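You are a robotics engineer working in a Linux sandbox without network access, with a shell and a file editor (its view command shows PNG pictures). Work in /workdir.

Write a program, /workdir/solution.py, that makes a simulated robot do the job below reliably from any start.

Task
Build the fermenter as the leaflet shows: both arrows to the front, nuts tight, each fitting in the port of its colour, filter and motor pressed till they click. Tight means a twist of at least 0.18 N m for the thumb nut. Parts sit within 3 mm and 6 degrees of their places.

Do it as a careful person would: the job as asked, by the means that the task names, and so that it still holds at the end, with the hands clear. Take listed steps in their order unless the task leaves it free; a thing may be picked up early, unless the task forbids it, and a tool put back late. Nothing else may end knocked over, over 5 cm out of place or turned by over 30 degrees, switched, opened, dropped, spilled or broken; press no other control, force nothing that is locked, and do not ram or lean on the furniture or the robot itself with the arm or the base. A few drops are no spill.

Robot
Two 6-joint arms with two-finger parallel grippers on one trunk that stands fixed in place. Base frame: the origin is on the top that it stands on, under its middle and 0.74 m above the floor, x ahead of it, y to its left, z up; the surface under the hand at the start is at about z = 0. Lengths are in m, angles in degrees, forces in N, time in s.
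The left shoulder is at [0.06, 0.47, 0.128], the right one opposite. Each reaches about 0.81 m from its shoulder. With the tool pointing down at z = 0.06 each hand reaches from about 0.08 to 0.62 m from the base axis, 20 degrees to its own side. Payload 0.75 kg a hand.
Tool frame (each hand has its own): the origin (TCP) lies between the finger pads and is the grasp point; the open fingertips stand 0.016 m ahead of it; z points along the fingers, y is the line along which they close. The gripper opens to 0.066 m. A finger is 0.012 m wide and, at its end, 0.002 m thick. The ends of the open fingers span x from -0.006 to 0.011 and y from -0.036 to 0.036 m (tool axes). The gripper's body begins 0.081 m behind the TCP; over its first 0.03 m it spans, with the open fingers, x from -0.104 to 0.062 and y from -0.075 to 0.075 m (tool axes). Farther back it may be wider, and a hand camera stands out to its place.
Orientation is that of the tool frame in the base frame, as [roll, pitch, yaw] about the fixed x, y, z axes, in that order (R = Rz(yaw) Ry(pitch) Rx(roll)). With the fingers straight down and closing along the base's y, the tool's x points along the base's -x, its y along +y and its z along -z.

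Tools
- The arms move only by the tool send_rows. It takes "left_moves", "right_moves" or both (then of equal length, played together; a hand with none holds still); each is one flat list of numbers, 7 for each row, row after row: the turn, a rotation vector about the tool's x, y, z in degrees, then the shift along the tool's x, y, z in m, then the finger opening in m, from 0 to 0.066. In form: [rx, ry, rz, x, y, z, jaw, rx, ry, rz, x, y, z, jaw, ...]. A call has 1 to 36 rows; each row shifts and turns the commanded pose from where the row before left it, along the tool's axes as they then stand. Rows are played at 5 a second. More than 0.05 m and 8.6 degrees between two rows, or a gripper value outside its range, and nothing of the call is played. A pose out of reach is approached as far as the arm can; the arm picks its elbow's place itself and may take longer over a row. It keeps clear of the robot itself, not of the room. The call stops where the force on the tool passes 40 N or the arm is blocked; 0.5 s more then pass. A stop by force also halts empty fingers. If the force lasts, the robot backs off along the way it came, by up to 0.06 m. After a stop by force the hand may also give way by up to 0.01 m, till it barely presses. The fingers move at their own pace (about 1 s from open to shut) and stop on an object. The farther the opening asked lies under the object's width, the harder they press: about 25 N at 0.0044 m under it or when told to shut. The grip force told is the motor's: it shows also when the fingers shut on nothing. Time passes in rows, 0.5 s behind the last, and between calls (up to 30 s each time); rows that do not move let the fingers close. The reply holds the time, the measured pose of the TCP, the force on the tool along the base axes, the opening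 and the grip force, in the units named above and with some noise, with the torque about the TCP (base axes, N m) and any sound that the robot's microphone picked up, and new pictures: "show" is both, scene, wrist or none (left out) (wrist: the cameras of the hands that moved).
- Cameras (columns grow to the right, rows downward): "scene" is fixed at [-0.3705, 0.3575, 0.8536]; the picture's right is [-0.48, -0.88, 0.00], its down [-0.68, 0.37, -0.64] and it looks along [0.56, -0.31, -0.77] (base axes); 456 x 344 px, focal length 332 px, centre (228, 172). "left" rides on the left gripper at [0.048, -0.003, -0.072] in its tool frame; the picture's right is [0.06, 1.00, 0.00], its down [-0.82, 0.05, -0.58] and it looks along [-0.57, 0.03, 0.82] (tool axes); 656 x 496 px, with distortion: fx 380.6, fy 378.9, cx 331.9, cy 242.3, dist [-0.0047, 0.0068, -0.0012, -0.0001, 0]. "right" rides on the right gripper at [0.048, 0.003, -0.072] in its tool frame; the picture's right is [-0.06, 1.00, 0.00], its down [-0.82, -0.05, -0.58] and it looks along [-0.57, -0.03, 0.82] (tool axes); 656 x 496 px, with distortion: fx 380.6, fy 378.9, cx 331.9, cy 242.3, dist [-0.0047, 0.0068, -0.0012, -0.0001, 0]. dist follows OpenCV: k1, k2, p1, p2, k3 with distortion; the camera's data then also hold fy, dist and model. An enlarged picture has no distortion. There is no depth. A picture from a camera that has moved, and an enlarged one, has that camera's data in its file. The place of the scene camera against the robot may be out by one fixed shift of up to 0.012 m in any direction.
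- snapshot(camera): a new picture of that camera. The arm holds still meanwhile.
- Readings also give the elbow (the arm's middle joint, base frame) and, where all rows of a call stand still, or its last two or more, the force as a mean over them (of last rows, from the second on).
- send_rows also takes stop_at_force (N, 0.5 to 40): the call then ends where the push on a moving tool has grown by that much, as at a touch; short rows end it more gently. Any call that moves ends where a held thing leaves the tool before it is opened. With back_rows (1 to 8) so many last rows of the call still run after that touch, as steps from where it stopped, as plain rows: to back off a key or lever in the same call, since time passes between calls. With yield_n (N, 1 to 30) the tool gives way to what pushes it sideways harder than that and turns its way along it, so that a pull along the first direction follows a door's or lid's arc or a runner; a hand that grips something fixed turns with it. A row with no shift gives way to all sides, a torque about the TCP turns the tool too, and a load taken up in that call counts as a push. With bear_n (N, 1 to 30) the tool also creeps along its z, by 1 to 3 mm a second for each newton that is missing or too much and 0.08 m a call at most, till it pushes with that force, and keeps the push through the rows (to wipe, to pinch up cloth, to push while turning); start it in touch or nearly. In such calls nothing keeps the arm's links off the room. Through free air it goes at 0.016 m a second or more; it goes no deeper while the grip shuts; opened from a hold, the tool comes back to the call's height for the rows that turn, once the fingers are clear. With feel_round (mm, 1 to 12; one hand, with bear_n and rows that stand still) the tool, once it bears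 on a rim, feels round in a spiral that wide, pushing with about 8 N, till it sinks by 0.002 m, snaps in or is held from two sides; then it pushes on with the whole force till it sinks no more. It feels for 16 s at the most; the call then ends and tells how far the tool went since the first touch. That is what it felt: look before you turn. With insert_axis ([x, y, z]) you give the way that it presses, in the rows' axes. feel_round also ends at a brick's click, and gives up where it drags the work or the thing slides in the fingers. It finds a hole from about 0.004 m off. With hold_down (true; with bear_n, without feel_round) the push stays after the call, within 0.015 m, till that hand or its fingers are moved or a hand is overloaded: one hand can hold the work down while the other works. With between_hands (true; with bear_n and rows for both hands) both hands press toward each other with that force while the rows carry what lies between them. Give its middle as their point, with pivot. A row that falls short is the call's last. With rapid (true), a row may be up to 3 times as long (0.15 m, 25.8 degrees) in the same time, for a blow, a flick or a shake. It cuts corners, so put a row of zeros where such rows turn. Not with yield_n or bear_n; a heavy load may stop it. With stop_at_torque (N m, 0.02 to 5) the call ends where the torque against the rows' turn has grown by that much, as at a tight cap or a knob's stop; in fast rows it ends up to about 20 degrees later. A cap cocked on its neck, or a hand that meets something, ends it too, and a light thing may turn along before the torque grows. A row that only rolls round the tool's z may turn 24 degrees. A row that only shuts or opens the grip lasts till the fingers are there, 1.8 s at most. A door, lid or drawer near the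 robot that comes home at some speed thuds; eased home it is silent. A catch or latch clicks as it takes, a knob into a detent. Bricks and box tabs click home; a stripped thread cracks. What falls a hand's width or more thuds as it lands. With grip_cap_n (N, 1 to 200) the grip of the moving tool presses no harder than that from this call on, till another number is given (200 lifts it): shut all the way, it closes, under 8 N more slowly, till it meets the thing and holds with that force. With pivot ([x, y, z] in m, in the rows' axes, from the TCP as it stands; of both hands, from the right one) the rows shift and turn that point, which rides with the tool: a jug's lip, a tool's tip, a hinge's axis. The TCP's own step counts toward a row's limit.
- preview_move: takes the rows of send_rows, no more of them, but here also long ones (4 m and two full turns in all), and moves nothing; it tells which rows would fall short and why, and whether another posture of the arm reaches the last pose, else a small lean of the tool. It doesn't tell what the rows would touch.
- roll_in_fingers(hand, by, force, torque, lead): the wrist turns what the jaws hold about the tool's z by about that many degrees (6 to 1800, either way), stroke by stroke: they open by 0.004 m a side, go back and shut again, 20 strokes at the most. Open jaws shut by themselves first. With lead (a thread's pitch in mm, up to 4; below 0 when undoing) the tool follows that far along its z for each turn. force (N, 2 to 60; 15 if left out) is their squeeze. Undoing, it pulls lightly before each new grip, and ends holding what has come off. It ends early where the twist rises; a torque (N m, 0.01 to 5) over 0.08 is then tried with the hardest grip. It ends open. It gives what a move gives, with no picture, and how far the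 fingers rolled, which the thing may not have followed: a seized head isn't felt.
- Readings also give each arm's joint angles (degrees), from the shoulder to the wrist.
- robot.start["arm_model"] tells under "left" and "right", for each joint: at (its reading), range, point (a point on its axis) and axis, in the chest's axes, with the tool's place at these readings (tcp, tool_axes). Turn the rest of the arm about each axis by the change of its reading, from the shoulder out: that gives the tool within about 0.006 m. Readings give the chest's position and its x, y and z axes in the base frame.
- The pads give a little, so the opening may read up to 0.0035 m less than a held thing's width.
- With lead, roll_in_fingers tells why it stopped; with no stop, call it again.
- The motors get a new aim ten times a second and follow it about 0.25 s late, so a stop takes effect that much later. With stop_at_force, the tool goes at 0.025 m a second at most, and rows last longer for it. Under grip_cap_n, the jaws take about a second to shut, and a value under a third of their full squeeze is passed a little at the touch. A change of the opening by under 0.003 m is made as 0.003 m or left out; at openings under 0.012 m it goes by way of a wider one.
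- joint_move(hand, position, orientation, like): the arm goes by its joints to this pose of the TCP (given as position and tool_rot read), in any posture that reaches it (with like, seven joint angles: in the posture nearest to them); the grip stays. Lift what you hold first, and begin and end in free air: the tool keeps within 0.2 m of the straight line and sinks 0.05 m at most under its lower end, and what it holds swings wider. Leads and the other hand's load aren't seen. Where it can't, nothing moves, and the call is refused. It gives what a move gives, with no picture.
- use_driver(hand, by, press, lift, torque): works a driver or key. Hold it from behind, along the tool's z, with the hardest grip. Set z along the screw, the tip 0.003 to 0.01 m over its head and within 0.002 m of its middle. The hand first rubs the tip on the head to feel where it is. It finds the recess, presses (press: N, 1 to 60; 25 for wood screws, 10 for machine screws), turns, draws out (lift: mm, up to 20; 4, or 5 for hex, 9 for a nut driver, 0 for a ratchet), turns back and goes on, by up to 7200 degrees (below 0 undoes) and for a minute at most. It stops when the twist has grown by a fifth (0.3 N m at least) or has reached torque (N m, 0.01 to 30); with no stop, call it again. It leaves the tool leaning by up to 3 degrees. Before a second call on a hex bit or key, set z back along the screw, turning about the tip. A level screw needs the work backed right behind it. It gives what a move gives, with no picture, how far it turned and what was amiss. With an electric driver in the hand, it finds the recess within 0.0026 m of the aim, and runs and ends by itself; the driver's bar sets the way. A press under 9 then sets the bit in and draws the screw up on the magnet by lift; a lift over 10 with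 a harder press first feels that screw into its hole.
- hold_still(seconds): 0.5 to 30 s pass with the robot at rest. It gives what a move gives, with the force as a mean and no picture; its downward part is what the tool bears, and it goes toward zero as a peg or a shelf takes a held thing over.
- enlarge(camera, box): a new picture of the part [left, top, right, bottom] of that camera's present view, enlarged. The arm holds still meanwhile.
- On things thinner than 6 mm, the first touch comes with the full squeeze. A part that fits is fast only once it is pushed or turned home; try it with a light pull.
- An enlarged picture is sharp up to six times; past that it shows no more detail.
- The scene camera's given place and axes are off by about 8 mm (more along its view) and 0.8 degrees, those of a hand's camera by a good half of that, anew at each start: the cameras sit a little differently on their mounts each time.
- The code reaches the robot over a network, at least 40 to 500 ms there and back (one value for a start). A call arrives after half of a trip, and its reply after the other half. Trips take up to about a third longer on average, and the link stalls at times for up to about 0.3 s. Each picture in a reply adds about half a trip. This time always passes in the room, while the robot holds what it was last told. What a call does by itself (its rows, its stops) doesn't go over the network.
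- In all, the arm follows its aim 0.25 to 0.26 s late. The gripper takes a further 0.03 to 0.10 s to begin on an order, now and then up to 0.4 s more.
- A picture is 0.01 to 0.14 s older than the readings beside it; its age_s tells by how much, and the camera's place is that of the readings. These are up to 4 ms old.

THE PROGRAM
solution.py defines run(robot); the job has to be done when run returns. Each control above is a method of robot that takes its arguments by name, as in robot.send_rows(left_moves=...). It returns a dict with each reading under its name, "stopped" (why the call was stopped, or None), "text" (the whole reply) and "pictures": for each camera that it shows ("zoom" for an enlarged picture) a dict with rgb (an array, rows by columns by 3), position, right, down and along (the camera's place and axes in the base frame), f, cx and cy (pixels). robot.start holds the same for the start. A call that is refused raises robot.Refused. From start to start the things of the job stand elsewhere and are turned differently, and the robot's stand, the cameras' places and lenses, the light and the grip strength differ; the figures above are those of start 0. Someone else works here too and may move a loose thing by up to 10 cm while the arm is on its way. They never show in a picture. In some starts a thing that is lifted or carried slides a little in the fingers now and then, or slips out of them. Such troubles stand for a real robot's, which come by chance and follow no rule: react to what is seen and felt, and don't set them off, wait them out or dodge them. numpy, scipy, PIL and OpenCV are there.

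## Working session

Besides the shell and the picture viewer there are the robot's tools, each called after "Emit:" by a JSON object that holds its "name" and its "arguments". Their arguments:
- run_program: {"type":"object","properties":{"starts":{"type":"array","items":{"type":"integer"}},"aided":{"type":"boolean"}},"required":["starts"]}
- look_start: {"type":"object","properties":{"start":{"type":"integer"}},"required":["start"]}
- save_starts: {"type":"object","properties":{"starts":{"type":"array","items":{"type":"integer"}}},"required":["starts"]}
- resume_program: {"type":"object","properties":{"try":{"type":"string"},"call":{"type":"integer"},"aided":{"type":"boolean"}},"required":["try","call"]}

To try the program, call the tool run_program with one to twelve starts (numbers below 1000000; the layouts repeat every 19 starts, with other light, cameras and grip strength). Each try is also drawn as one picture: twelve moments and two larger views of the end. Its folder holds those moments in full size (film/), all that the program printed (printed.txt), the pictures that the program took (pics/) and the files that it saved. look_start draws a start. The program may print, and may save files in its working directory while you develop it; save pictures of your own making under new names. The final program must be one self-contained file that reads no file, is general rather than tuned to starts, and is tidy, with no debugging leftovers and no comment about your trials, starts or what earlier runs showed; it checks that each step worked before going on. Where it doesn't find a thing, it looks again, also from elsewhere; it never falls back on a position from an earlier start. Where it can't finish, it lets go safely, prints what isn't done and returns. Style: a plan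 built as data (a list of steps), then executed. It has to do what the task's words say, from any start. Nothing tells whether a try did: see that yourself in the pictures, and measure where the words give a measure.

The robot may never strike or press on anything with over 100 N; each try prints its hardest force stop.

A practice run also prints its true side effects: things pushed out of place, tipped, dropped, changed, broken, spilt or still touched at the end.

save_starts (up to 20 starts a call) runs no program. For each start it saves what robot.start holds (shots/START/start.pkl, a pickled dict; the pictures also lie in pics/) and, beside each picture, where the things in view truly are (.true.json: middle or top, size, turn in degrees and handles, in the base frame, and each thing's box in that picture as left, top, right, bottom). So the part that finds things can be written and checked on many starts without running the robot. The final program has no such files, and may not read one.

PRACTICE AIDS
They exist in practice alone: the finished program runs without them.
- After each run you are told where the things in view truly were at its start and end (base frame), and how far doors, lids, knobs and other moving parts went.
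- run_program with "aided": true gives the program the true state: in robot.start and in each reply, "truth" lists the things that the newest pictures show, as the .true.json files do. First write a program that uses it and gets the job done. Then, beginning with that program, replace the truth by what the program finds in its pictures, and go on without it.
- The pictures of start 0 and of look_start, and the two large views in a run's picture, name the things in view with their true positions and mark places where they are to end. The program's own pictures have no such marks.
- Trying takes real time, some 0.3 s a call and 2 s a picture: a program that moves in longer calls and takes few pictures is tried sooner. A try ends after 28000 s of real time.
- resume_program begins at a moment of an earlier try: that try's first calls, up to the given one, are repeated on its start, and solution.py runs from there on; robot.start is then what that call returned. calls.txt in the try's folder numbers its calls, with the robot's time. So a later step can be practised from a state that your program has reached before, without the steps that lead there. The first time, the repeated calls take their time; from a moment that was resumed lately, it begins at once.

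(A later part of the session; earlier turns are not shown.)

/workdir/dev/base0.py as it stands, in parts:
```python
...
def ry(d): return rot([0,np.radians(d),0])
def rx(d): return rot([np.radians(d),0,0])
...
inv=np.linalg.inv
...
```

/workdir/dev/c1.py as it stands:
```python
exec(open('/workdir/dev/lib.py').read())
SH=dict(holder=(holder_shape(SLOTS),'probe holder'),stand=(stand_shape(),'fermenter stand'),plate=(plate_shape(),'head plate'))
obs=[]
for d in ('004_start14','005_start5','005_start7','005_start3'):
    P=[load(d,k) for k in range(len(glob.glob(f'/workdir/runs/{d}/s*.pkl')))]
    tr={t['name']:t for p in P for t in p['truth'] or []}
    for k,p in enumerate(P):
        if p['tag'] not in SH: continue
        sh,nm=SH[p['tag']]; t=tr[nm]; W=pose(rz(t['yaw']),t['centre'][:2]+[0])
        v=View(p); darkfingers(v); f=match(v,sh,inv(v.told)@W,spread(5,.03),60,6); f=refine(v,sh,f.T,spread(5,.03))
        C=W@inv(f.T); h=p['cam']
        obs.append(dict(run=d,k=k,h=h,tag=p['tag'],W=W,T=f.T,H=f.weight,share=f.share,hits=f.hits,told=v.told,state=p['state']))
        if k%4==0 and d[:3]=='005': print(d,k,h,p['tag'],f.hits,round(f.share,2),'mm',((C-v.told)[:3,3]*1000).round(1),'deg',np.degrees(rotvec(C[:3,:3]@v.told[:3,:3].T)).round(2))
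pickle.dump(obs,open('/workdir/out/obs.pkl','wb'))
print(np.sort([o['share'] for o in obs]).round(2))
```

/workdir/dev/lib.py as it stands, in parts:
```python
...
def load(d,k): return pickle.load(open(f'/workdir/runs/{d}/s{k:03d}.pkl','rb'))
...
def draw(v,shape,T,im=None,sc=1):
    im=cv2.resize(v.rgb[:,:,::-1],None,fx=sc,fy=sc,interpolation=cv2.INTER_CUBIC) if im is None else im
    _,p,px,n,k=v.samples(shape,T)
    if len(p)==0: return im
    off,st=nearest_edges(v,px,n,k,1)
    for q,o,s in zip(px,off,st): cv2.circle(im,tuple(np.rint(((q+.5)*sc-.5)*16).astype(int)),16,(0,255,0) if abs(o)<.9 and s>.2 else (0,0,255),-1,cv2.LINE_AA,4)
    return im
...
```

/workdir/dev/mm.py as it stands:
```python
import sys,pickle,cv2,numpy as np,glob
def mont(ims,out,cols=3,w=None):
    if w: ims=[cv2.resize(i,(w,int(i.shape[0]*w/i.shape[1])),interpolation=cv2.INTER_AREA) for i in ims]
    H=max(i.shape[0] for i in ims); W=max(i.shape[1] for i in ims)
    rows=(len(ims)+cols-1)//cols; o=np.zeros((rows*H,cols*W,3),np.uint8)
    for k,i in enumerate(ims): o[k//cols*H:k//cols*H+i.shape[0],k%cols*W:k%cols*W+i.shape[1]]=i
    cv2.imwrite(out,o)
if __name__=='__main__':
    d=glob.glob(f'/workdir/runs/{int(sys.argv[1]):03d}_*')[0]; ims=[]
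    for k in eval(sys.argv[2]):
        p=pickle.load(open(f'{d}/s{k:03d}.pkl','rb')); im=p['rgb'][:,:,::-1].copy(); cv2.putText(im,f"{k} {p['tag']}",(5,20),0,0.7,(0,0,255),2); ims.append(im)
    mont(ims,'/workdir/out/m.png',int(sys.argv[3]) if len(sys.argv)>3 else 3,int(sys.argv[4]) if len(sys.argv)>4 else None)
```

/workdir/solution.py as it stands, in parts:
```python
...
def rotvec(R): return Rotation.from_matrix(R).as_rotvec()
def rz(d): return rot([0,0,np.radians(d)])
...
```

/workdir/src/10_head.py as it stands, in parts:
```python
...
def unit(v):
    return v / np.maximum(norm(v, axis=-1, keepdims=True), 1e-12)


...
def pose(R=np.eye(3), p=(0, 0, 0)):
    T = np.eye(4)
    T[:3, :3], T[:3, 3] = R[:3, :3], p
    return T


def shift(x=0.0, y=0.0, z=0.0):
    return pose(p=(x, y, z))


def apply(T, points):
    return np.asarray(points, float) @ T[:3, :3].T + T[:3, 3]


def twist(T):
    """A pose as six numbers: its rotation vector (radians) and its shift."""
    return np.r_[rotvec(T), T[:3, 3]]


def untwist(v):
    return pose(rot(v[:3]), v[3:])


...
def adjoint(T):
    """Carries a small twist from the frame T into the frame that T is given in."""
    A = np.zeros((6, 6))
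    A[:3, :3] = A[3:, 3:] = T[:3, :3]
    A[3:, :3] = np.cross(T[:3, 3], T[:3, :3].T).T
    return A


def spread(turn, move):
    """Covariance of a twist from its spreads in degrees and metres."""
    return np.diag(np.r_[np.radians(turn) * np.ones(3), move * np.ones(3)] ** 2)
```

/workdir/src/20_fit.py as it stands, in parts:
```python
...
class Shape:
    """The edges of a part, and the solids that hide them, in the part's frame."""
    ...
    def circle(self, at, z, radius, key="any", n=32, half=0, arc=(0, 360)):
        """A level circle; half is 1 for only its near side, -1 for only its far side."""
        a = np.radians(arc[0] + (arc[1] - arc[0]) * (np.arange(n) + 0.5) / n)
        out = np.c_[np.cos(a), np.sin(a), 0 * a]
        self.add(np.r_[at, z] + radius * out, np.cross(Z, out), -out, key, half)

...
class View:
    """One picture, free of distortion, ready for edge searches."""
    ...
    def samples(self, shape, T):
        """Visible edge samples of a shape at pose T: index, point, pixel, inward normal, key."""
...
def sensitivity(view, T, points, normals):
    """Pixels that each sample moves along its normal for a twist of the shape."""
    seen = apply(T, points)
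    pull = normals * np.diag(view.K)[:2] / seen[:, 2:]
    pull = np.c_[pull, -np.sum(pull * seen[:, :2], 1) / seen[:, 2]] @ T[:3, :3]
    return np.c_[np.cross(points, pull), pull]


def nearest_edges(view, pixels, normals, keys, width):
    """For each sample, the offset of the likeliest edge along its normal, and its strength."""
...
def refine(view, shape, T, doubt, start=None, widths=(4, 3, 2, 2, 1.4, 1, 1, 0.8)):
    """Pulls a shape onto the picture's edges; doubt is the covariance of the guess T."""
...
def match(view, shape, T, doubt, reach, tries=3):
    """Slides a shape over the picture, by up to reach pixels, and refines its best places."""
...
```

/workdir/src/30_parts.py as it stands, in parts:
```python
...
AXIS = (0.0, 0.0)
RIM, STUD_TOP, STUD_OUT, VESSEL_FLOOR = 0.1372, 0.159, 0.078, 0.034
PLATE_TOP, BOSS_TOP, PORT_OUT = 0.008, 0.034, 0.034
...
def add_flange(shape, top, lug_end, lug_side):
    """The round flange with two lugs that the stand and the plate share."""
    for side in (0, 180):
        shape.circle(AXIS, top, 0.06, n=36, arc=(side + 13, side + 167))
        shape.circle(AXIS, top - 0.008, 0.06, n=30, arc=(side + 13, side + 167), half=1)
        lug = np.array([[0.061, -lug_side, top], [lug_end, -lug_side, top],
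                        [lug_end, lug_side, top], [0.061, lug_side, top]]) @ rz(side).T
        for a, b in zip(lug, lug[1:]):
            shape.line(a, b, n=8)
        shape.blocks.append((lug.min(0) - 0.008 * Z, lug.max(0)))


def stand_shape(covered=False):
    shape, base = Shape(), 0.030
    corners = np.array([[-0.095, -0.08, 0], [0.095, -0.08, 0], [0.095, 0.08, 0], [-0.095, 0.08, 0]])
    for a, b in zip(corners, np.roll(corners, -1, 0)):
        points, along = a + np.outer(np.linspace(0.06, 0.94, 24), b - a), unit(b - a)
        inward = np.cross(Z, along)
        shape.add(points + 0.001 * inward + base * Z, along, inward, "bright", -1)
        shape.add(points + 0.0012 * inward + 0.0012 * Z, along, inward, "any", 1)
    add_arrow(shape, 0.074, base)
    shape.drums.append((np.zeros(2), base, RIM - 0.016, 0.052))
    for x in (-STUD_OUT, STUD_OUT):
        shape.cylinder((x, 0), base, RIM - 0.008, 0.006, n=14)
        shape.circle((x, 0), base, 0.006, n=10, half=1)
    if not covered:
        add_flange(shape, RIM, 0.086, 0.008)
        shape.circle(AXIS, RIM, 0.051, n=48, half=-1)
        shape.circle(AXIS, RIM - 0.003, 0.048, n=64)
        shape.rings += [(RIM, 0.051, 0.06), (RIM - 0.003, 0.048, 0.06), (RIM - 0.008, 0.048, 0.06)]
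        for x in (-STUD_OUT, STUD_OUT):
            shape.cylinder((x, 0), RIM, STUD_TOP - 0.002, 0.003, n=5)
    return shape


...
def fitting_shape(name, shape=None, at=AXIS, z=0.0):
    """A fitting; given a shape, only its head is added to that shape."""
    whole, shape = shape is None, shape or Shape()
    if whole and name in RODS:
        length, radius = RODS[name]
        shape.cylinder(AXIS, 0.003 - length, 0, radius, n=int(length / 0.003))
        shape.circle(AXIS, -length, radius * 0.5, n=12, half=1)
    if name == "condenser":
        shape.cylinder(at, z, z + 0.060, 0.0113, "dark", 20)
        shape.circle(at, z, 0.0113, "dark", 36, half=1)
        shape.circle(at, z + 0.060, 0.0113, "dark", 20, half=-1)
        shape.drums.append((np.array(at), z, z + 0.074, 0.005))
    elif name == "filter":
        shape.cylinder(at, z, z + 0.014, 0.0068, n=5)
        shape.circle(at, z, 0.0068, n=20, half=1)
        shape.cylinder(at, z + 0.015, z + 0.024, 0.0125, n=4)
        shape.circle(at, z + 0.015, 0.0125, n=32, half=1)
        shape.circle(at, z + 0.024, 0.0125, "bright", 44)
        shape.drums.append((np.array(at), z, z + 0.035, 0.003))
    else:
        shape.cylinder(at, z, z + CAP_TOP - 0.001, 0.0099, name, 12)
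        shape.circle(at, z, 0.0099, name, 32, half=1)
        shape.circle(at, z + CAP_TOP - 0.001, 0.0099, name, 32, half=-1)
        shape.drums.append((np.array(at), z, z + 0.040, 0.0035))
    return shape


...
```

```bash
cd /workdir && python3 - <<'E'
s=open('src/30_parts.py').read()
s=s.replace("0.1372, 0.159","0.138, 0.159")
s=s.replace("""        shape.circle(AXIS, top, 0.06, n=36, arc=(side + 13, side + 167))
        shape.circle(AXIS, top - 0.008, 0.06, n=30, arc=(side + 13, side + 167), half=1)
""","""        shape.circle(AXIS, top, 0.06, n=44, arc=(side + 13, side + 167))
""")
s=s.replace("""        shape.add(points + 0.001 * inward + base * Z, along, inward, "bright", -1)
        shape.add(points + 0.0012 * inward + 0.0012 * Z, along, inward, "any", 1)
""","""        shape.add(points + 0.0008 * inward + base * Z, along, inward, "bright", -1)
""")
s=s.replace("z + 0.015, z + 0.024, 0.0125","z + 0.014, z + 0.023, 0.0125").replace("z + 0.015, 0.0125","z + 0.014, 0.0125").replace("z + 0.024, 0.0125","z + 0.023, 0.0125")
s=s.replace("shape.circle(at, z, 0.0099, name","shape.circle(at, z + 0.0003, 0.0098, name").replace("0.001, 0.0099, name, 12","0.001, 0.0098, name, 12")
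open('src/30_parts.py','w').write(s)
E
cat > src/40_kin.py <<'E'

# ---------------------------------------------------------------- kinematics
# Joints: waist, shoulder, elbow, forearm roll, wrist pitch, wrist roll.

UPPER_ARM, FOREARM, HAND, UPPER_ARM_SET = 0.30594, 0.3, 0.1997, 78.69
JOINT_LOW = np.array([-170, -100, 15, -120, 15, -170])
JOINT_HIGH = np.array([170, 66, 170, 120, 122, 170])


def euler(order, *angles):
    return Rotation.from_euler(order, np.stack(angles, -1), degrees=True).as_matrix()


def links(shoulder, q):
    """Elbow, wrist, the forearm's axes and the tool pose, for one posture or many."""
    q = np.asarray(q, float).T
    forearm = euler("ZY", q[0], q[1] + q[2] - 90)
    elbow = shoulder + UPPER_ARM * euler("ZY", q[0], q[1] - UPPER_ARM_SET)[..., 0]
    wrist = elbow + FOREARM * forearm[..., 0]
    T = np.zeros(q.shape[1:] + (4, 4))
    T[..., :3, :3] = forearm @ euler("XYX", *q[3:]) @ ry(90)
    T[..., :3, 3], T[..., 3, 3] = wrist + HAND * T[..., :3, 2], 1
    return elbow, wrist, forearm, T


def forward(shoulder, q):
    return links(shoulder, q)[3]


def backward(shoulder, T):
    """The joints for one tool pose or many; out of reach, the elbow comes out straight."""
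    wrist = T[..., :3, 3] - HAND * T[..., :3, 2] - shoulder
    span = np.clip(norm(wrist, axis=-1), 0.02, UPPER_ARM + FOREARM - 1e-6)
    waist = np.degrees(np.arctan2(wrist[..., 1], wrist[..., 0]))
    rise = np.degrees(np.arctan2(wrist[..., 2], norm(wrist[..., :2], axis=-1)))
    upper = rise + np.degrees(np.arccos((UPPER_ARM ** 2 + span ** 2 - FOREARM ** 2) / (2 * UPPER_ARM * span)))
    lower = rise - np.degrees(np.arccos((FOREARM ** 2 + span ** 2 - UPPER_ARM ** 2) / (2 * FOREARM * span)))
    hand = np.swapaxes(euler("ZY", waist, -lower), -1, -2) @ T[..., :3, :3] @ ry(-90)
    arm = np.stack([waist, UPPER_ARM_SET - upper, 90 - UPPER_ARM_SET + upper - lower], -1)
    return np.concatenate([arm, Rotation.from_matrix(hand).as_euler("XYX", degrees=True)], -1)


def joint_twists(shoulder, q):
    """The twist in the base frame for a radian of each joint, as columns."""
    elbow, wrist, forearm, T = links(shoulder, q)
    axes = np.array([Z, forearm[:, 1], forearm[:, 1], forearm[:, 0], (forearm @ rx(q[3]))[:, 1], T[:3, 2]])
    return np.c_[axes, np.cross([shoulder, shoulder, elbow, wrist, wrist, wrist], axes)].T


class ArmModel:
    """Turns an arm's readings into true poses, by errors that Calibration estimates."""

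    # Spreads of the errors: six joint offsets, a twist of the base, a twist of the camera.
    SPREAD = np.r_[np.radians([0.7, 0.3, 0.4, 2.2, 2.5, 2.2, 0.3, 0.3, 0.01]), 0.007, 0.004, 0.002,
                   np.radians([0.35, 0.35, 0.35]), 0.004, 0.004, 0.004]

    def __init__(self, shoulder, mount):
        self.shoulder, self.nominal_mount, self.errors = shoulder, mount, np.zeros(18)

    def base(self):
        return shift(*self.shoulder) @ untwist(self.errors[6:12]) @ shift(*-self.shoulder)

    def mount(self):
        return self.nominal_mount @ untwist(self.errors[12:])

    def tool(self, q):
        return self.base() @ forward(self.shoulder, q + np.degrees(self.errors[:6]))

    def joints(self, T):
        return backward(self.shoulder, inv(self.base()) @ T) - np.degrees(self.errors[:6])

    def camera(self, q):
        """The camera's pose, and its twist in the base frame for a unit of each error."""
        place = self.tool(q) @ self.mount()
        joints = joint_twists(self.shoulder, q + np.degrees(self.errors[:6]))
        return place, np.hstack([joints, adjoint(shift(*self.shoulder)), adjoint(place)])


def tempered(weight, floor):
    """A fit's weight, made no surer than the covariance floor allows."""
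    return weight @ inv(3 * np.eye(6) + floor @ weight)


class Calibration:
    """Estimates both arms' errors from all sightings of level things of known height."""

    def __init__(self, models):
        self.models, self.marks, self.sightings, self.finger_fits = models, [], [], []
        self.covariance = np.diag(np.tile(ArmModel.SPREAD, len(models)) ** 2)

    def new_mark(self, T):
        self.marks.append(T)
        return len(self.marks) - 1

    def columns(self, model):
        return slice(18 * self.models.index(model), 18 * self.models.index(model) + 18)

    def doubt(self, model, q, T):
        """Covariance that the camera's unsure pose lends to a thing at T."""
        J = adjoint(inv(T)) @ model.camera(q)[1]
        return J @ self.covariance[self.columns(model), self.columns(model)] @ J.T

    def add_fingers(self, model, fit):
        self.finger_fits.append((model, fit.T, tempered(fit.weight, spread(0.3, 0.0003))))
        self.solve()

    def add_sighting(self, model, q, mark, fit):
        if not any(m is model and k == mark and np.abs(q - old).max() < 3 for m, old, k, _, _ in self.sightings):
            self.sightings.append((model, q, mark, fit.T, tempered(fit.weight, spread(0.1, 0.0002))))
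            self.solve()

    def equations(self, size):
        first = 18 * len(self.models)
        for model, q, mark, T, weight in self.sightings:
            place, moves = model.camera(q)
            J = np.zeros((6, size))
            J[:, self.columns(model)] = -adjoint(inv(self.marks[mark])) @ moves
            J[2:5, first + 3 * mark:first + 3 * mark + 3] = np.eye(3)
            yield twist(inv(place @ T) @ self.marks[mark]), J, weight
        for model, T, weight in self.finger_fits:
            J = np.zeros((6, size))
            J[:, self.columns(model)][:, 12:] = -adjoint(model.mount())
            yield twist(inv(model.mount() @ T)), J, weight

    def solve(self):
        first = 18 * len(self.models)
        prior = np.r_[np.tile(ArmModel.SPREAD, len(self.models)), np.ones(3 * len(self.marks))] ** -2
        for tolerance in (1e3, 100, 15, 15):
            normal = np.diag(prior)
            pull = -prior * np.concatenate([m.errors for m in self.models] + [np.zeros(3 * len(self.marks))])
            for miss, J, weight in self.equations(len(prior)):
                weight = weight / (1 + miss @ weight @ miss / tolerance)
                normal += J.T @ weight @ J
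                pull -= J.T @ weight @ miss
            step = np.linalg.solve(normal, pull)
            for model in self.models:
                model.errors = model.errors + step[self.columns(model)]
            self.marks = [T @ untwist(np.r_[0, 0, s, 0]) for T, s in zip(self.marks, step[first:].reshape(-1, 3))]
        self.covariance = inv(normal)

E
cat > dev/c3.py <<'E'
exec(open('/workdir/dev/lib.py').read())
obs=[o for o in pickle.load(open('/workdir/out/obs.pkl','rb')) if o['share']>0.7 and o['hits']>150]
out=[]
for run in ('004_start14','005_start5','005_start7','005_start3'):
    M={}
    for h in ('left','right'):
        Ts=[inv(pose(Rotation.from_euler('xyz',o['state'][h+'_tool_rot'],degrees=True).as_matrix(),o['state'][h+'_position']))@o['told'] for o in obs if o['h']==h]
        m=Ts[0]@untwist(np.median([twist(inv(Ts[0])@T) for T in Ts],0)); M[h]=ArmModel(np.array([.06,.47 if h=='left' else -.47,.128]),m)
    C=Calibration(list(M.values())); mk={}; Wt={}
    for o in obs:
        if o['run']!=run: continue
        m=M[o['h']]; q=backward(m.shoulder,o['told']@inv(m.nominal_mount))
        if o['tag'] not in mk: mk[o['tag']]=C.new_mark(o['W']); Wt[o['tag']]=o['W']
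        C.add_sighting(m,q,mk[o['tag']],Fit(o['T'],o['H']))
    r=np.array([a for a,J,w in C.equations(36+9)])*[57.3,57.3,57.3,1e3,1e3,1e3]; print(run,'med',np.median(abs(r),0).round(2),'chi2',np.median([a@w@a for a,J,w in C.equations(45)]).round(1),{t:((C.marks[k]-Wt[t])[:2,3]*1000).round(1).tolist() for t,k in mk.items()})
    sc=np.r_[[57.3]*9,[1e3]*3,[57.3]*3,[1e3]*3]
    for h,m in M.items():
        print('  ',h,(m.errors*sc).round(1))
        for k in range(10):
            p=load(run,k)
            if p['tag']=='fingers' and p['cam']==h and p['state'][h+'_width']>0.015: out.append((p,m.mount(),m.nominal_mount,p['state'][h+'_width']))
print((np.sqrt(np.diag(C.covariance))[:18]*sc).round(2))
pickle.dump(out,open('/workdir/out/fing.pkl','wb'))
E
cat > dev/g3.py <<'E'
exec(open('/workdir/dev/geo.py').read())
D=pickle.load(open('/workdir/out/fing.pkl','rb'))
def fing(g,w):
    s=Shape()
    for sg in (1,-1):
        P=np.array([[-.02,g['oy'],-.025],[g['x0'],g['th'],g['z']],[g['x0'],0,g['z']],[g['x1'],0,g['z']],[.015,g['iy'],-.03]])+(0,w/2+g['y'],0); P=P*(1,sg,1)
        P[4]=np.array([-.024,w/2+g['y']+g['iy'],-.035])*(1,sg,1); Q=P[2]+(P[4]-P[2])*.25+(0,sg*g['q'],0)
        for a,b,n,inw in ((P[0],P[1],24,(0,-sg,0)),(P[1],P[2],2,(1,0,0)),(P[2],P[3],10,(0,sg,0)),(Q,P[4],24,(0,sg,0))):
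            s.add(a+np.outer((np.arange(n)+.5)/n,b-a),unit(b-a),np.array(inw,float),'dark')
    return s
g=dict(oy=.018,x0=-.002,th=.0015,z=.016,x1=.008,iy=.003,y=0,q=0)
ims=[]
for p,m,nm,w in D[:1]+D[6:8]+D[-2:-1]:
    v=View(p); ims.append(draw(v,fing(g,w),inv(m)))
    ims[-1]=(255*(ims[-1]/255)**.6).astype(np.uint8)
mont(ims,'/workdir/out/m.png',2)
E
export OMP_NUM_THREADS=1; python3 dev/c1.py >/dev/null; python3 dev/c3.py; python3 dev/g3.py
```

```text
004_start14 med [0.08 0.04 0.03 0.09 0.17 0.09] chi2 0.5 {'holder': [-0.2, -0.2], 'stand': [0.7, 0.5], 'plate': [0.4, 0.6]}
   left [-0.2  0.2  0.5  0.6 -1.8  0.6  0.1 -0.5 -0.  -3.   0.1  0.8  0.  -0.1  0.  -3.9  1.9 -5.3]
   right [-0.3  0.1  0.   0.4  1.  -0.7  0.1 -0.1 -0.   3.  -0.1 -0.6 -0.2 -0.5 -0.4  2.4 -4.7 -3.4]
005_start5 med [0.07 0.07 0.04 0.12 0.23 0.17] chi2 0.8 {'holder': [9.1, 1.4], 'stand': [14.1, -0.5], 'plate': [12.9, -1.8]}
   left [-0.   0.2 -0.1  0.5 -3.5  1.3  0.1 -0.2 -0.   0.  -0.  -0.   0.2 -0.   0.   1.8  0.9  2.4]
   right [-0.  -0.   0.   1.  -3.3 -0.6 -0.  -0.1 -0.   0.   0.  -0.2 -0.5 -0.  -0.  -3.2 -3.1 -0. ]
005_start7 med [0.05 0.06 0.04 0.19 0.18 0.11] chi2 0.7 {'holder': [6.8, 2.3], 'stand': [5.0, 2.5], 'plate': [2.8, 2.9]}
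   left [-0.3  0.1 -0.1  2.4 -0.7 -0.3  0.2 -0.  -0.  -1.6 -0.3  0.8  0.6  0.2  0.1  5.6 -1.9 -2.5]
   right [ 0.1 -0.2 -0.4  1.1 -1.2  1.8  0.   0.5  0.   1.6  0.3 -0.5 -0.3 -0.2 -0.  -1.1 -2.4  6.9]
005_start3 med [0.06 0.04 0.03 0.16 0.13 0.2 ] chi2 1.1 {'holder': [-2.0, 3.1], 'stand': [-2.8, 3.1], 'plate': [-5.1, 2.6]}
   left [-0.6  0.2 -0.   3.   0.6 -3.5 -0.1 -0.1 -0.  -4.2 -0.1  0.1  0.1  0.3  0.1 -1.4 -5.2  2.7]
   right [-0.1 -0.5 -0.4  1.3  2.3 -1.8  0.1  0.7 -0.   4.2  0.1 -0.3  0.  -0.  -0.1 -0.7  2.1  3.9]
[0.41 0.17 0.15 0.03 0.16 0.42 0.15 0.1  0.01 5.86 2.86 0.95 0.09 0.21 0.29 0.57 0.49 0.53]
```

View /workdir/out/m.png

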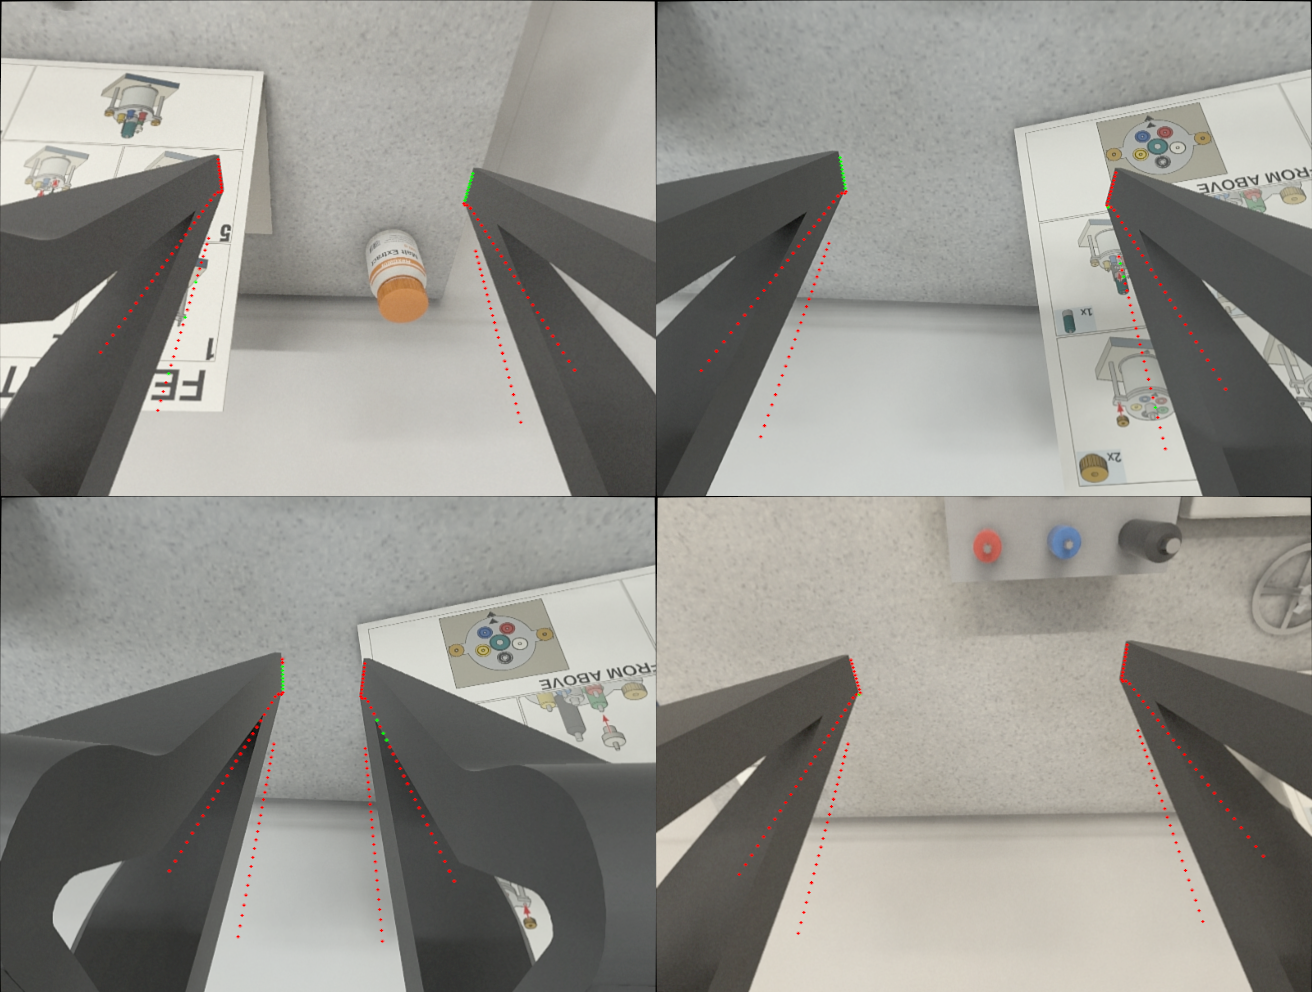

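```bash
cd /workdir && cat > dev/g3.py <<'E'
exec(open('/workdir/dev/geo.py').read())
D=pickle.load(open('/workdir/out/fing.pkl','rb'))
def fing(g,w):
    s=Shape()
    for sg in (1,-1):
        P=np.array([[.0135,g['oy'],-.015],[g['x1'],g['th'],g['z']],[g['x1'],0,g['z']],[g['x0'],g['y0'],g['z']],[-.024,g['iy'],-.035]])+(0,w/2+g['y'],0); P=P*(1,sg,1)
        for a,b,n,inw in ((P[0],P[1],24,(0,-sg,0)),(P[1],P[2],2,(-1,0,0)),(P[2],P[3],12,(0,sg,0)),(P[3],P[4],24,(0,sg,0))):
            s.add(a+np.outer((np.arange(n)+.5)/n,b-a),unit(b-a),np.array(inw,float),'dark')
    return s
g=dict(oy=.015,x0=-.002,th=.0015,z=.016,x1=.008,iy=.007,y=0.0003,y0=0)
V=[View(p) for p,m,nm,w in D]; names=[k for k in g if k not in('z',)]; Ts=[inv(d[1]) for d in D]
for width in (12,12,8,8,5,4,3,2,2,1.5,1,1,1,1):
    Js=[];offs=[];sts=[]
    for i,(v,(p,m,nm,w)) in enumerate(zip(V,D)):
        s=fing(g,w)
        if width<=3: Ts[i]=refine(v,s,inv(m),spread(.1,.001)).T
        T=Ts[i]; idx,pt,px,nr,key=v.samples(s,T); off,st=nearest_edges(v,px,nr,key,width); Jp=sensitivity(v,T,pt,nr)
        Js.append(np.array([np.sum((fing({**g,k:g[k]+1e-5},w).edges[idx,:3]-pt)*Jp[:,3:],1)/1e-5 for k in names]).T); offs.append(off); sts.append(st)
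    J=np.vstack(Js); off=np.concatenate(offs); st=np.concatenate(sts); d=np.zeros(len(names))
    for _ in range(4): wt=st**2/(1+((off-J@d)/width)**2)**2; d=np.linalg.solve((J.T*wt)@J+np.eye(len(d))*1e5,(J.T*wt)@off)
    for k,x in zip(names,d): g[k]+=x
print({k:round(float(x)*1000,2) for k,x in g.items()},np.sqrt((wt*off**2).sum()/wt.sum()))
E=[]
for v,(p,m,nm,w) in zip(V,D):
    A=adjoint(nm); f=match(v,fing(g,w),inv(nm),A@spread(.35,.004)@A.T,45,3); f=refine(v,fing(g,w),inv(nm),A@spread(.35,.004)@A.T,start=f.T,widths=(12,8,6,4,3,2,1.4,1,1)); e=twist(m@f.T)*[57,57,57,1e3,1e3,1e3]; E.append(e)
    if w>.06: print(w,f.hits,f.count,e.round(2))
print(np.mean(E,0).round(2),np.std(E,0).round(2))
E
OMP_NUM_THREADS=1 python3 dev/g3.py
```

```text
{'oy': 18.81, 'x0': -1.02, 'th': 1.89, 'z': 16.0, 'x1': 8.58, 'iy': 6.48, 'y': -0.08, 'y0': -0.09} 0.35901627131560876
0.0661 106 124 [ 0.07 -0.42 -0.38  0.24  0.25  0.46]
0.0661 108 124 [ 0.44 -0.2   0.18 -0.28  0.12 -0.11]
0.0659 100 123 [-0.12 -0.47  0.13  0.47 -0.38  0.07]
0.0659 106 124 [ 0.28 -0.54 -0.12 -0.03  0.21 -0.92]
0.066 94 123 [ 0.07 -0.01 -0.14  0.3  -0.04  0.49]
0.066 104 122 [ 0.47 -0.66 -0.1   0.3  -0.02 -0.32]
0.066 106 124 [-0.45 -0.19 -0.3   0.01 -0.12  0.12]
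0.066 103 124 [ 0.01 -0.57  0.35  0.31 -0.42 -0.16]
[ 0.09 -0.14 -0.03  0.   -0.05  0.05] [0.23 0.3  0.2  0.27 0.25 0.59]
```

```bash
cd /workdir && cat > dev/exp.py <<'E'
import pickle
def run(robot):
    S=np.array([.06,-.47,.128]); rng=np.random.default_rng(0)
    r=robot.joint_move(hand='right',position=[0.25,-0.25,0.3],orientation=[180,0,180]); C=pose(ry(180),[0.25,-0.25,0.3]); q=backward(S,C); log=[]
    def go(q1,tag,**k):
        nonlocal q
        n=max(1,int(np.ceil(abs(q1-q).max()/3))); P=forward(S,np.linspace(q,q1,n+1)); D=inv(P[:-1])@P[1:]
        r=robot.send_rows(right_moves=[float(x) for d in D for x in (*np.degrees(rotvec(d)),*d[:3,3],0.066)],**k); q=q1; log.append((tag,q1,r))
    go(q,'zero')
    for i in range(8):
        rad=rng.uniform(.25,.47); az=rng.uniform(55,75)
        go(backward(S,pose(rz(az)@ry(180-rng.uniform(5,30))@rz(rng.uniform(-40,40)),S*(1,1,0)+rz(az)[:,0]*rad+Z*rng.uniform(.22,.28))),'big')
        for j in range(3): go(q+rng.choice([-1,1],6)*rng.uniform(.1,1.6,6),'small')
    for sg in (1,-1):
        for j in range(14): go(q+sg*0.12*np.ones(6),'ramp')
    pickle.dump(log,open('log.pkl','wb'))
E
cat src/10* src/40* dev/exp.py > solution.py
cat > dev/a1.py <<'E'
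exec(open('/workdir/dev/lib.py').read())
S=np.array([.06,-.47,.128])
for d in sorted(glob.glob('/workdir/runs/006_*')):
    log=pickle.load(open(d+'/log.pkl','rb')); E=[];TA=[];G=[]
    for tag,qc,r in log:
        T=pose(Rotation.from_euler('xyz',r['right_tool_rot'],degrees=True).as_matrix(),r['right_position']); q=backward(S,T); J=joint_twists(S,q); F=np.array(r['right_contact_force'])
        tau=-J.T@np.r_[r['right_torque']+np.cross(T[:3,3],F),F]; e,w,_,_=links(S,q)
        g=np.array([sum(J[:,j]@np.r_[np.cross(c,9.81*m*Z),9.81*m*Z] for jj,m,c in [(1,0.8,(S+e)/2),(2,0.7,(e+w)/2),(5,0.8,apply(T,(-.01,0,-.11)))] if jj>=j) for j in range(6)])
        E.append(qc-q); TA.append(tau); G.append(g)
        if d.endswith('t0') and tag!='small' and (tag!='ramp' or len(E)>44): print(tag,(qc-q).round(2),tau.round(2),q.round(2))
    E,TA,G=map(np.array,(E,TA,G)); print(d)
    for j in range(6):
        A=np.c_[TA[:,j],G[:,j],np.ones(len(E))]; c=np.linalg.lstsq(A,E[:,j],rcond=1e-6)[0]; print('  ',j,c.round(3),'res',(E[:,j]-A@c).std().round(3),'e range',np.percentile(E[:,j],[5,95]).round(2),'tau',np.percentile(TA[:,j],[5,95]).round(2))
E
```

```text
(no output)
```

Emit:
{"name": "run_program", "arguments": {"starts": [0,6,9], "aided": true}}

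```text
start 0: the program ran to its end; ended at 72 s after 62 calls; force stops 0; side effects: none; picture: runs/006_start0/film.png
truly, at the start (base frame, m): stirrer shaft middle [0.391, -0.1, 0.073], turned -80.0 degrees; head plate middle [0.039, 0.275, 0.017], turned -65.0 degrees; acidity probe middle [0.261, -0.352, 0.082], turned -69.0 degrees; oxygen probe middle [0.241, -0.3, 0.082], turned -69.0 degrees; temperature probe middle [0.189, -0.32, 0.084], turned -69.0 degrees; air pipe middle [0.169, -0.269, 0.079], turned -69.0 degrees; condenser middle [0.221, -0.249, 0.131], turned -69.0 degrees; thumb nut middle [0.211, 0.233, 0.009], turned 49.0 degrees; thumb nut middle [0.175, 0.289, 0.009], turned -161.0 degrees; air filter middle [0.209, -0.372, 0.122], turned 111.0 degrees; stirrer motor middle [0.003, -0.227, 0.018], turned 164.0 degrees; probe holder middle [0.215, -0.31, 0.057], turned -69.0 degrees; reagent jar cap middle [0.548, 0.56, 0.098], turned -75.0 degrees; leaflet middle [0.464, 0.237, 0.133], turned -76.0 degrees; reagent jar middle [0.548, 0.56, 0.052], turned -75.0 degrees; fermenter stand middle [0.168, -0.05, 0.079], turned -90.0 degrees
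truly, at the end (base frame, m): stirrer shaft middle [0.391, -0.1, 0.073], turned -80.0 degrees; head plate middle [0.039, 0.275, 0.017], turned -65.0 degrees; acidity probe middle [0.261, -0.352, 0.082], turned -69.0 degrees; oxygen probe middle [0.241, -0.3, 0.082], turned -69.0 degrees; temperature probe middle [0.189, -0.32, 0.084], turned -69.0 degrees; air pipe middle [0.169, -0.269, 0.079], turned -69.0 degrees; condenser middle [0.221, -0.249, 0.131], turned -69.0 degrees; thumb nut middle [0.211, 0.233, 0.009], turned 49.0 degrees; thumb nut middle [0.175, 0.289, 0.009], turned -161.0 degrees; air filter middle [0.209, -0.372, 0.122], turned 111.0 degrees; stirrer motor middle [0.003, -0.227, 0.018], turned 164.0 degrees; fermenter stand middle [0.168, -0.05, 0.079], turned -90.0 degrees; probe holder middle [0.215, -0.31, 0.057], turned -69.0 degrees; reagent jar cap middle [0.548, 0.56, 0.098], turned -75.0 degrees; leaflet middle [0.464, 0.237, 0.133], turned -76.0 degrees; reagent jar middle [0.548, 0.56, 0.052], turned -75.0 degrees

start 6: the program ran to its end; ended at 73 s after 62 calls; force stops 0; side effects: none; picture: runs/006_start6/film.png
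truly, at the start (base frame, m): stirrer shaft middle [0.232, 0.174, 0.073], turned 70.0 degrees; head plate middle [0.046, 0.16, 0.017], turned 17.0 degrees; acidity probe middle [0.25, -0.354, 0.082], turned -119.0 degrees; oxygen probe middle [0.277, -0.306, 0.082], turned -119.0 degrees; temperature probe middle [0.228, -0.279, 0.084], turned -119.0 degrees; air pipe middle [0.255, -0.231, 0.079], turned -119.0 degrees; condenser middle [0.304, -0.258, 0.131], turned -119.0 degrees; thumb nut middle [0.177, 0.303, 0.009], turned 84.0 degrees; thumb nut middle [0.229, 0.34, 0.009], turned -70.0 degrees; air filter middle [0.201, -0.327, 0.122], turned 61.0 degrees; stirrer motor middle [0.002, -0.207, 0.018], turned 169.0 degrees; probe holder middle [0.252, -0.293, 0.057], turned -119.0 degrees; reagent jar cap middle [0.548, 0.56, 0.098], turned -75.0 degrees; reagent jar middle [0.548, 0.56, 0.052], turned -75.0 degrees; fermenter stand middle [0.168, -0.05, 0.079], turned -90.0 degrees; leaflet middle [0.479, 0.138, 0.133], turned -83.0 degrees
truly, at the end (base frame, m): stirrer shaft middle [0.232, 0.174, 0.073], turned 70.0 degrees; head plate middle [0.046, 0.16, 0.017], turned 17.0 degrees; acidity probe middle [0.25, -0.354, 0.082], turned -119.0 degrees; oxygen probe middle [0.277, -0.306, 0.082], turned -119.0 degrees; temperature probe middle [0.228, -0.279, 0.084], turned -119.0 degrees; thumb nut middle [0.177, 0.303, 0.009], turned 84.0 degrees; thumb nut middle [0.229, 0.34, 0.009], turned -70.0 degrees; air filter middle [0.201, -0.327, 0.122], turned 61.0 degrees; stirrer motor middle [0.002, -0.207, 0.018], turned 169.0 degrees; fermenter stand middle [0.168, -0.05, 0.079], turned -90.0 degrees; reagent jar cap middle [0.548, 0.56, 0.098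], turned -75.0 degrees; reagent jar middle [0.548, 0.56, 0.052], turned -75.0 degrees; probe holder middle [0.252, -0.293, 0.057], turned -119.0 degrees; leaflet middle [0.479, 0.138, 0.133], turned -83.0 degrees

start 9: the program ran to its end; ended at 82 s after 62 calls; force stops 0; side effects: none; picture: runs/006_start9/film.png
truly, at the start (base frame, m): stirrer shaft middle [0.178, 0.176, 0.073], turned -61.0 degrees; head plate middle [0.019, 0.228, 0.017], turned 85.0 degrees; acidity probe middle [0.304, -0.403, 0.082], turned -78.0 degrees; oxygen probe middle [0.292, -0.349, 0.082], turned -78.0 degrees; temperature probe middle [0.238, -0.361, 0.084], turned -78.0 degrees; air pipe middle [0.226, -0.307, 0.079], turned -78.0 degrees; condenser middle [0.281, -0.296, 0.131], turned -78.0 degrees; thumb nut middle [0.29, 0.165, 0.009], turned 100.0 degrees; thumb nut middle [0.21, 0.317, 0.009], turned 117.0 degrees; air filter middle [0.249, -0.415, 0.122], turned 102.0 degrees; stirrer motor middle [0.085, -0.265, 0.018], turned -136.0 degrees; reagent jar cap middle [0.548, 0.56, 0.098], turned -75.0 degrees; probe holder middle [0.265, -0.355, 0.057], turned -78.0 degrees; reagent jar middle [0.548, 0.56, 0.052], turned -75.0 degrees; leaflet middle [0.501, 0.212, 0.133], turned -94.0 degrees; glass slide carton middle [0.548, -0.63, 0.014], turned -83.0 degrees
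truly, at the end (base frame, m): stirrer shaft middle [0.178, 0.176, 0.073], turned -61.0 degrees; head plate middle [0.019, 0.228, 0.017], turned 85.0 degrees; acidity probe middle [0.304, -0.403, 0.082], turned -78.0 degrees; temperature probe middle [0.238, -0.361, 0.084], turned -78.0 degrees; air pipe middle [0.226, -0.307, 0.079], turned -78.0 degrees; thumb nut middle [0.29, 0.165, 0.009], turned 100.0 degrees; thumb nut middle [0.21, 0.317, 0.009], turned 117.0 degrees; air filter middle [0.249, -0.415, 0.122], turned 102.0 degrees; stirrer motor middle [0.085, -0.265, 0.018], turned -136.0 degrees; fermenter stand middle [0.168, -0.05, 0.079], turned -90.0 degrees; reagent jar cap middle [0.548, 0.56, 0.098], turned -75.0 degrees; reagent jar middle [0.548, 0.56, 0.052], turned -75.0 degrees; leaflet middle [0.501, 0.212, 0.133], turned -94.0 degrees; probe holder middle [0.265, -0.355, 0.057], turned -78.0 degrees
```

```bash
cd /workdir && python3 dev/a1.py
```

```text
zero [-0.02 -0.29  0.17  0.18 -0.39  0.12] [ 0.11  0.88  0.94  0.1  -0.19  0.04] [ 49.21 -11.4   88.86  -0.18 103.05  49.07]
big [ 0.24 -0.3  -0.83 -0.04 -0.19 -0.13] [ 0.23 -0.75 -2.76  0.19 -1.82 -0.01] [ 60.15   2.63  80.44   0.04  92.23 -38.55]
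big [-0.09 -0.9  -0.05  0.17 -0.24 -0.09] [-0.06  0.2   2.57 -0.09  1.36 -0.  ] [ 69.52 -25.96 113.81  -0.17  75.2  -15.09]
big [-0.01 -0.04 -1.06 -0.11  0.12  0.27] [-0.3  -0.56 -3.04 -0.24 -1.8   0.02] [ 68.45 -14.81 104.91   0.11  80.89  35.1 ]
big [-0.09 -0.88 -0.02  0.28 -0.11 -0.4 ] [ 0.13  0.61  2.66  0.    1.23 -0.02] [ 74.54 -31.19 119.75  -0.28  65.21  26.19]
big [-0.01  0.16 -1.26 -0.09  0.31 -0.08] [ 0.02 -0.78 -3.06  0.1  -1.26  0.03] [ 60.77 -28.12 112.42   0.09  76.84   4.4 ]
big [ 0.13  0.06 -1.27  0.34  0.34 -0.03] [ 0.32 -0.94 -3.22  0.3  -1.58  0.03] [ 63.46 -15.94 102.5   -0.34  77.09  38.15]
big [-0.42 -1.15  0.2   0.29 -0.55 -0.55] [-0.22  0.09  2.9  -0.05  1.65  0.  ] [ 57.19 -15.95 114.23  -0.29  53.68   6.26]
big [ 0.3  -0.14 -1.1  -0.1   0.2   0.05] [-0.07 -0.99 -3.63 -0.17 -2.13 -0.07] [ 67.38   4.52  81.29   0.1   77.82 -26.96]
ramp [ 0.19 -0.46 -0.03 -0.04  0.1   0.2 ] [-0.34  0.56 -0.01 -0.06 -0.09  0.03] [ 68.94   4.28  83.82   2.5   80.8  -27.34]
ramp [ 0.02 -0.38  0.    0.14  0.15  0.04] [ 0.08  1.73  1.42 -0.1   0.19  0.02] [ 69.23   4.33  83.92   2.44  80.87 -27.06]
ramp [ 0.16 -0.34 -0.06 -0.06  0.25  0.25] [0.01 1.14 0.78 0.05 0.03 0.03] [ 69.22   4.4   84.1    2.76  80.89 -27.14]
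ramp [ 0.04 -0.46 -0.2  -0.18  0.15  0.13] [-0.02  0.42  0.46 -0.1   0.29  0.01] [ 69.22   4.4   84.12   2.76  80.87 -27.14]
ramp [-0.02 -0.6  -0.28 -0.27 -0.08  0.07] [-0.03  0.7   0.7  -0.16 -0.01 -0.06] [ 69.15   4.43  84.08   2.72  80.98 -27.21]
ramp [-0.05 -0.73 -0.41 -0.23  0.13  0.  ] [-0.27  0.75  2.3  -0.28  1.18 -0.01] [ 69.06   4.43  84.09   2.56  80.65 -27.26]
ramp [-0.02 -0.81 -0.58 -0.28  0.06  0.02] [-0.22  0.31  1.59 -0.26  0.94 -0.04] [ 68.92   4.39  84.14   2.5   80.6  -27.39]
ramp [ 0.04 -0.95 -0.74 -0.35  0.03  0.07] [-0.06 -0.65 -1.16 -0.09 -0.46 -0.03] [ 68.74   4.41  84.17   2.45  80.51 -27.56]
ramp [ 0.05 -1.08 -0.83 -0.33 -0.02  0.16] [ 0.18 -1.26 -1.07  0.02 -0.23 -0.04] [ 68.6    4.42  84.15   2.31  80.44 -27.77]
ramp [-0.04 -1.18 -0.78 -0.24 -0.09  0.01] [-0.15 -1.82 -2.18 -0.17 -0.58 -0.07] [ 68.58   4.41  83.98   2.09  80.39 -27.75]
ramp [-0.19 -1.3  -0.88 -0.04  0.03 -0.19] [-0.01 -1.22  0.14 -0.12  0.57 -0.06] [ 68.6    4.4   83.96   1.78  80.15 -27.66]
ramp [-0.12 -1.39 -0.99 -0.04 -0.04 -0.06] [-0.08 -2.15 -1.64 -0.14 -0.22 -0.06] [ 68.42   4.37  83.95   1.65  80.1  -27.92]
ramp [-0.13 -1.54 -0.6  -0.14 -0.28 -0.11] [ 0.01 -1.92 -1.47 -0.08 -0.06 -0.02] [ 68.3    4.41  83.43   1.64  80.22 -27.99]
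ramp [-0.1  -1.6  -0.44 -0.1  -0.3  -0.04] [-0.13 -0.71  1.7  -0.19  1.51 -0.02] [ 68.15   4.34  83.16   1.47  80.12 -28.18]
ramp [-0.18 -1.42 -0.58 -0.04 -0.03 -0.1 ] [-0.03 -0.3   2.2  -0.11  1.61  0.01] [ 68.11   4.04  83.18   1.3   79.73 -28.23]
ramp [-0.06 -1.49 -0.75 -0.12 -0.11  0.  ] [ 0.19 -1.63 -0.83  0.05  0.4  -0.05] [ 67.87   3.99  83.23   1.26  79.69 -28.46]
ramp [-0.13 -1.61 -0.69 -0.08 -0.31 -0.1 ] [-0.41 -2.16 -1.52 -0.26 -0.01 -0.02] [ 67.82   3.99  83.05   1.09  79.77 -28.48]
/workdir/runs/006_start0
   0 [0.293 0.    0.021] res 0.164 e range [-0.28  0.3 ] tau [-0.3   0.32]
   1 [ 0.207  0.111 -0.145] res 0.419 e range [-1.49  0.02] tau [-1.92  1.49]
   2 [0.186 0.725 2.144] res 0.222 e range [-1.18  0.14] tau [-3.21  2.82]
   3 [ 0.573 -1.179  0.038] res 0.169 e range [-0.3   0.34] tau [-0.26  0.19]
   4 [-0.014  0.481  0.138] res 0.218 e range [-0.33  0.33] tau [-1.8   1.79]
   5 [0.431 0.842 0.011] res 0.181 e range [-0.32  0.27] tau [-0.06  0.03]
/workdir/runs/006_start6
   0 [0.332 0.    0.   ] res 0.169 e range [-0.34  0.26] tau [-0.4   0.27]
   1 [ 0.208  0.114 -0.117] res 0.449 e range [-1.57  0.04] tau [-1.73  1.41]
   2 [0.163 0.927 2.897] res 0.253 e range [-1.13  0.07] tau [-3.28  2.84]
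   3 [0.747 0.134 0.063] res 0.175 e range [-0.31  0.35] tau [-0.28  0.17]
   4 [0.043 0.069 0.05 ] res 0.216 e range [-0.34  0.37] tau [-1.81  1.81]
   5 [ 1.976  3.229 -0.062] res 0.216 e range [-0.47  0.25] tau [-0.05  0.04]
/workdir/runs/006_start9
   0 [0.309 0.    0.007] res 0.185 e range [-0.25  0.28] tau [-0.35  0.37]
   1 [ 0.267  0.063 -0.295] res 0.411 e range [-1.41  0.16] tau [-1.5   1.41]
   2 [ 0.148 -0.322 -1.655] res 0.288 e range [-1.21  0.2 ] tau [-2.76  2.43]
   3 [ 0.47  -1.062  0.094] res 0.18 e range [-0.2   0.43] tau [-0.19  0.21]
   4 [0.008 1.392 0.342] res 0.244 e range [-0.43  0.35] tau [-1.7   1.74]
   5 [ 0.738  2.259 -0.14 ] res 0.259 e range [-0.57  0.24] tau [-0.04  0.05]
```

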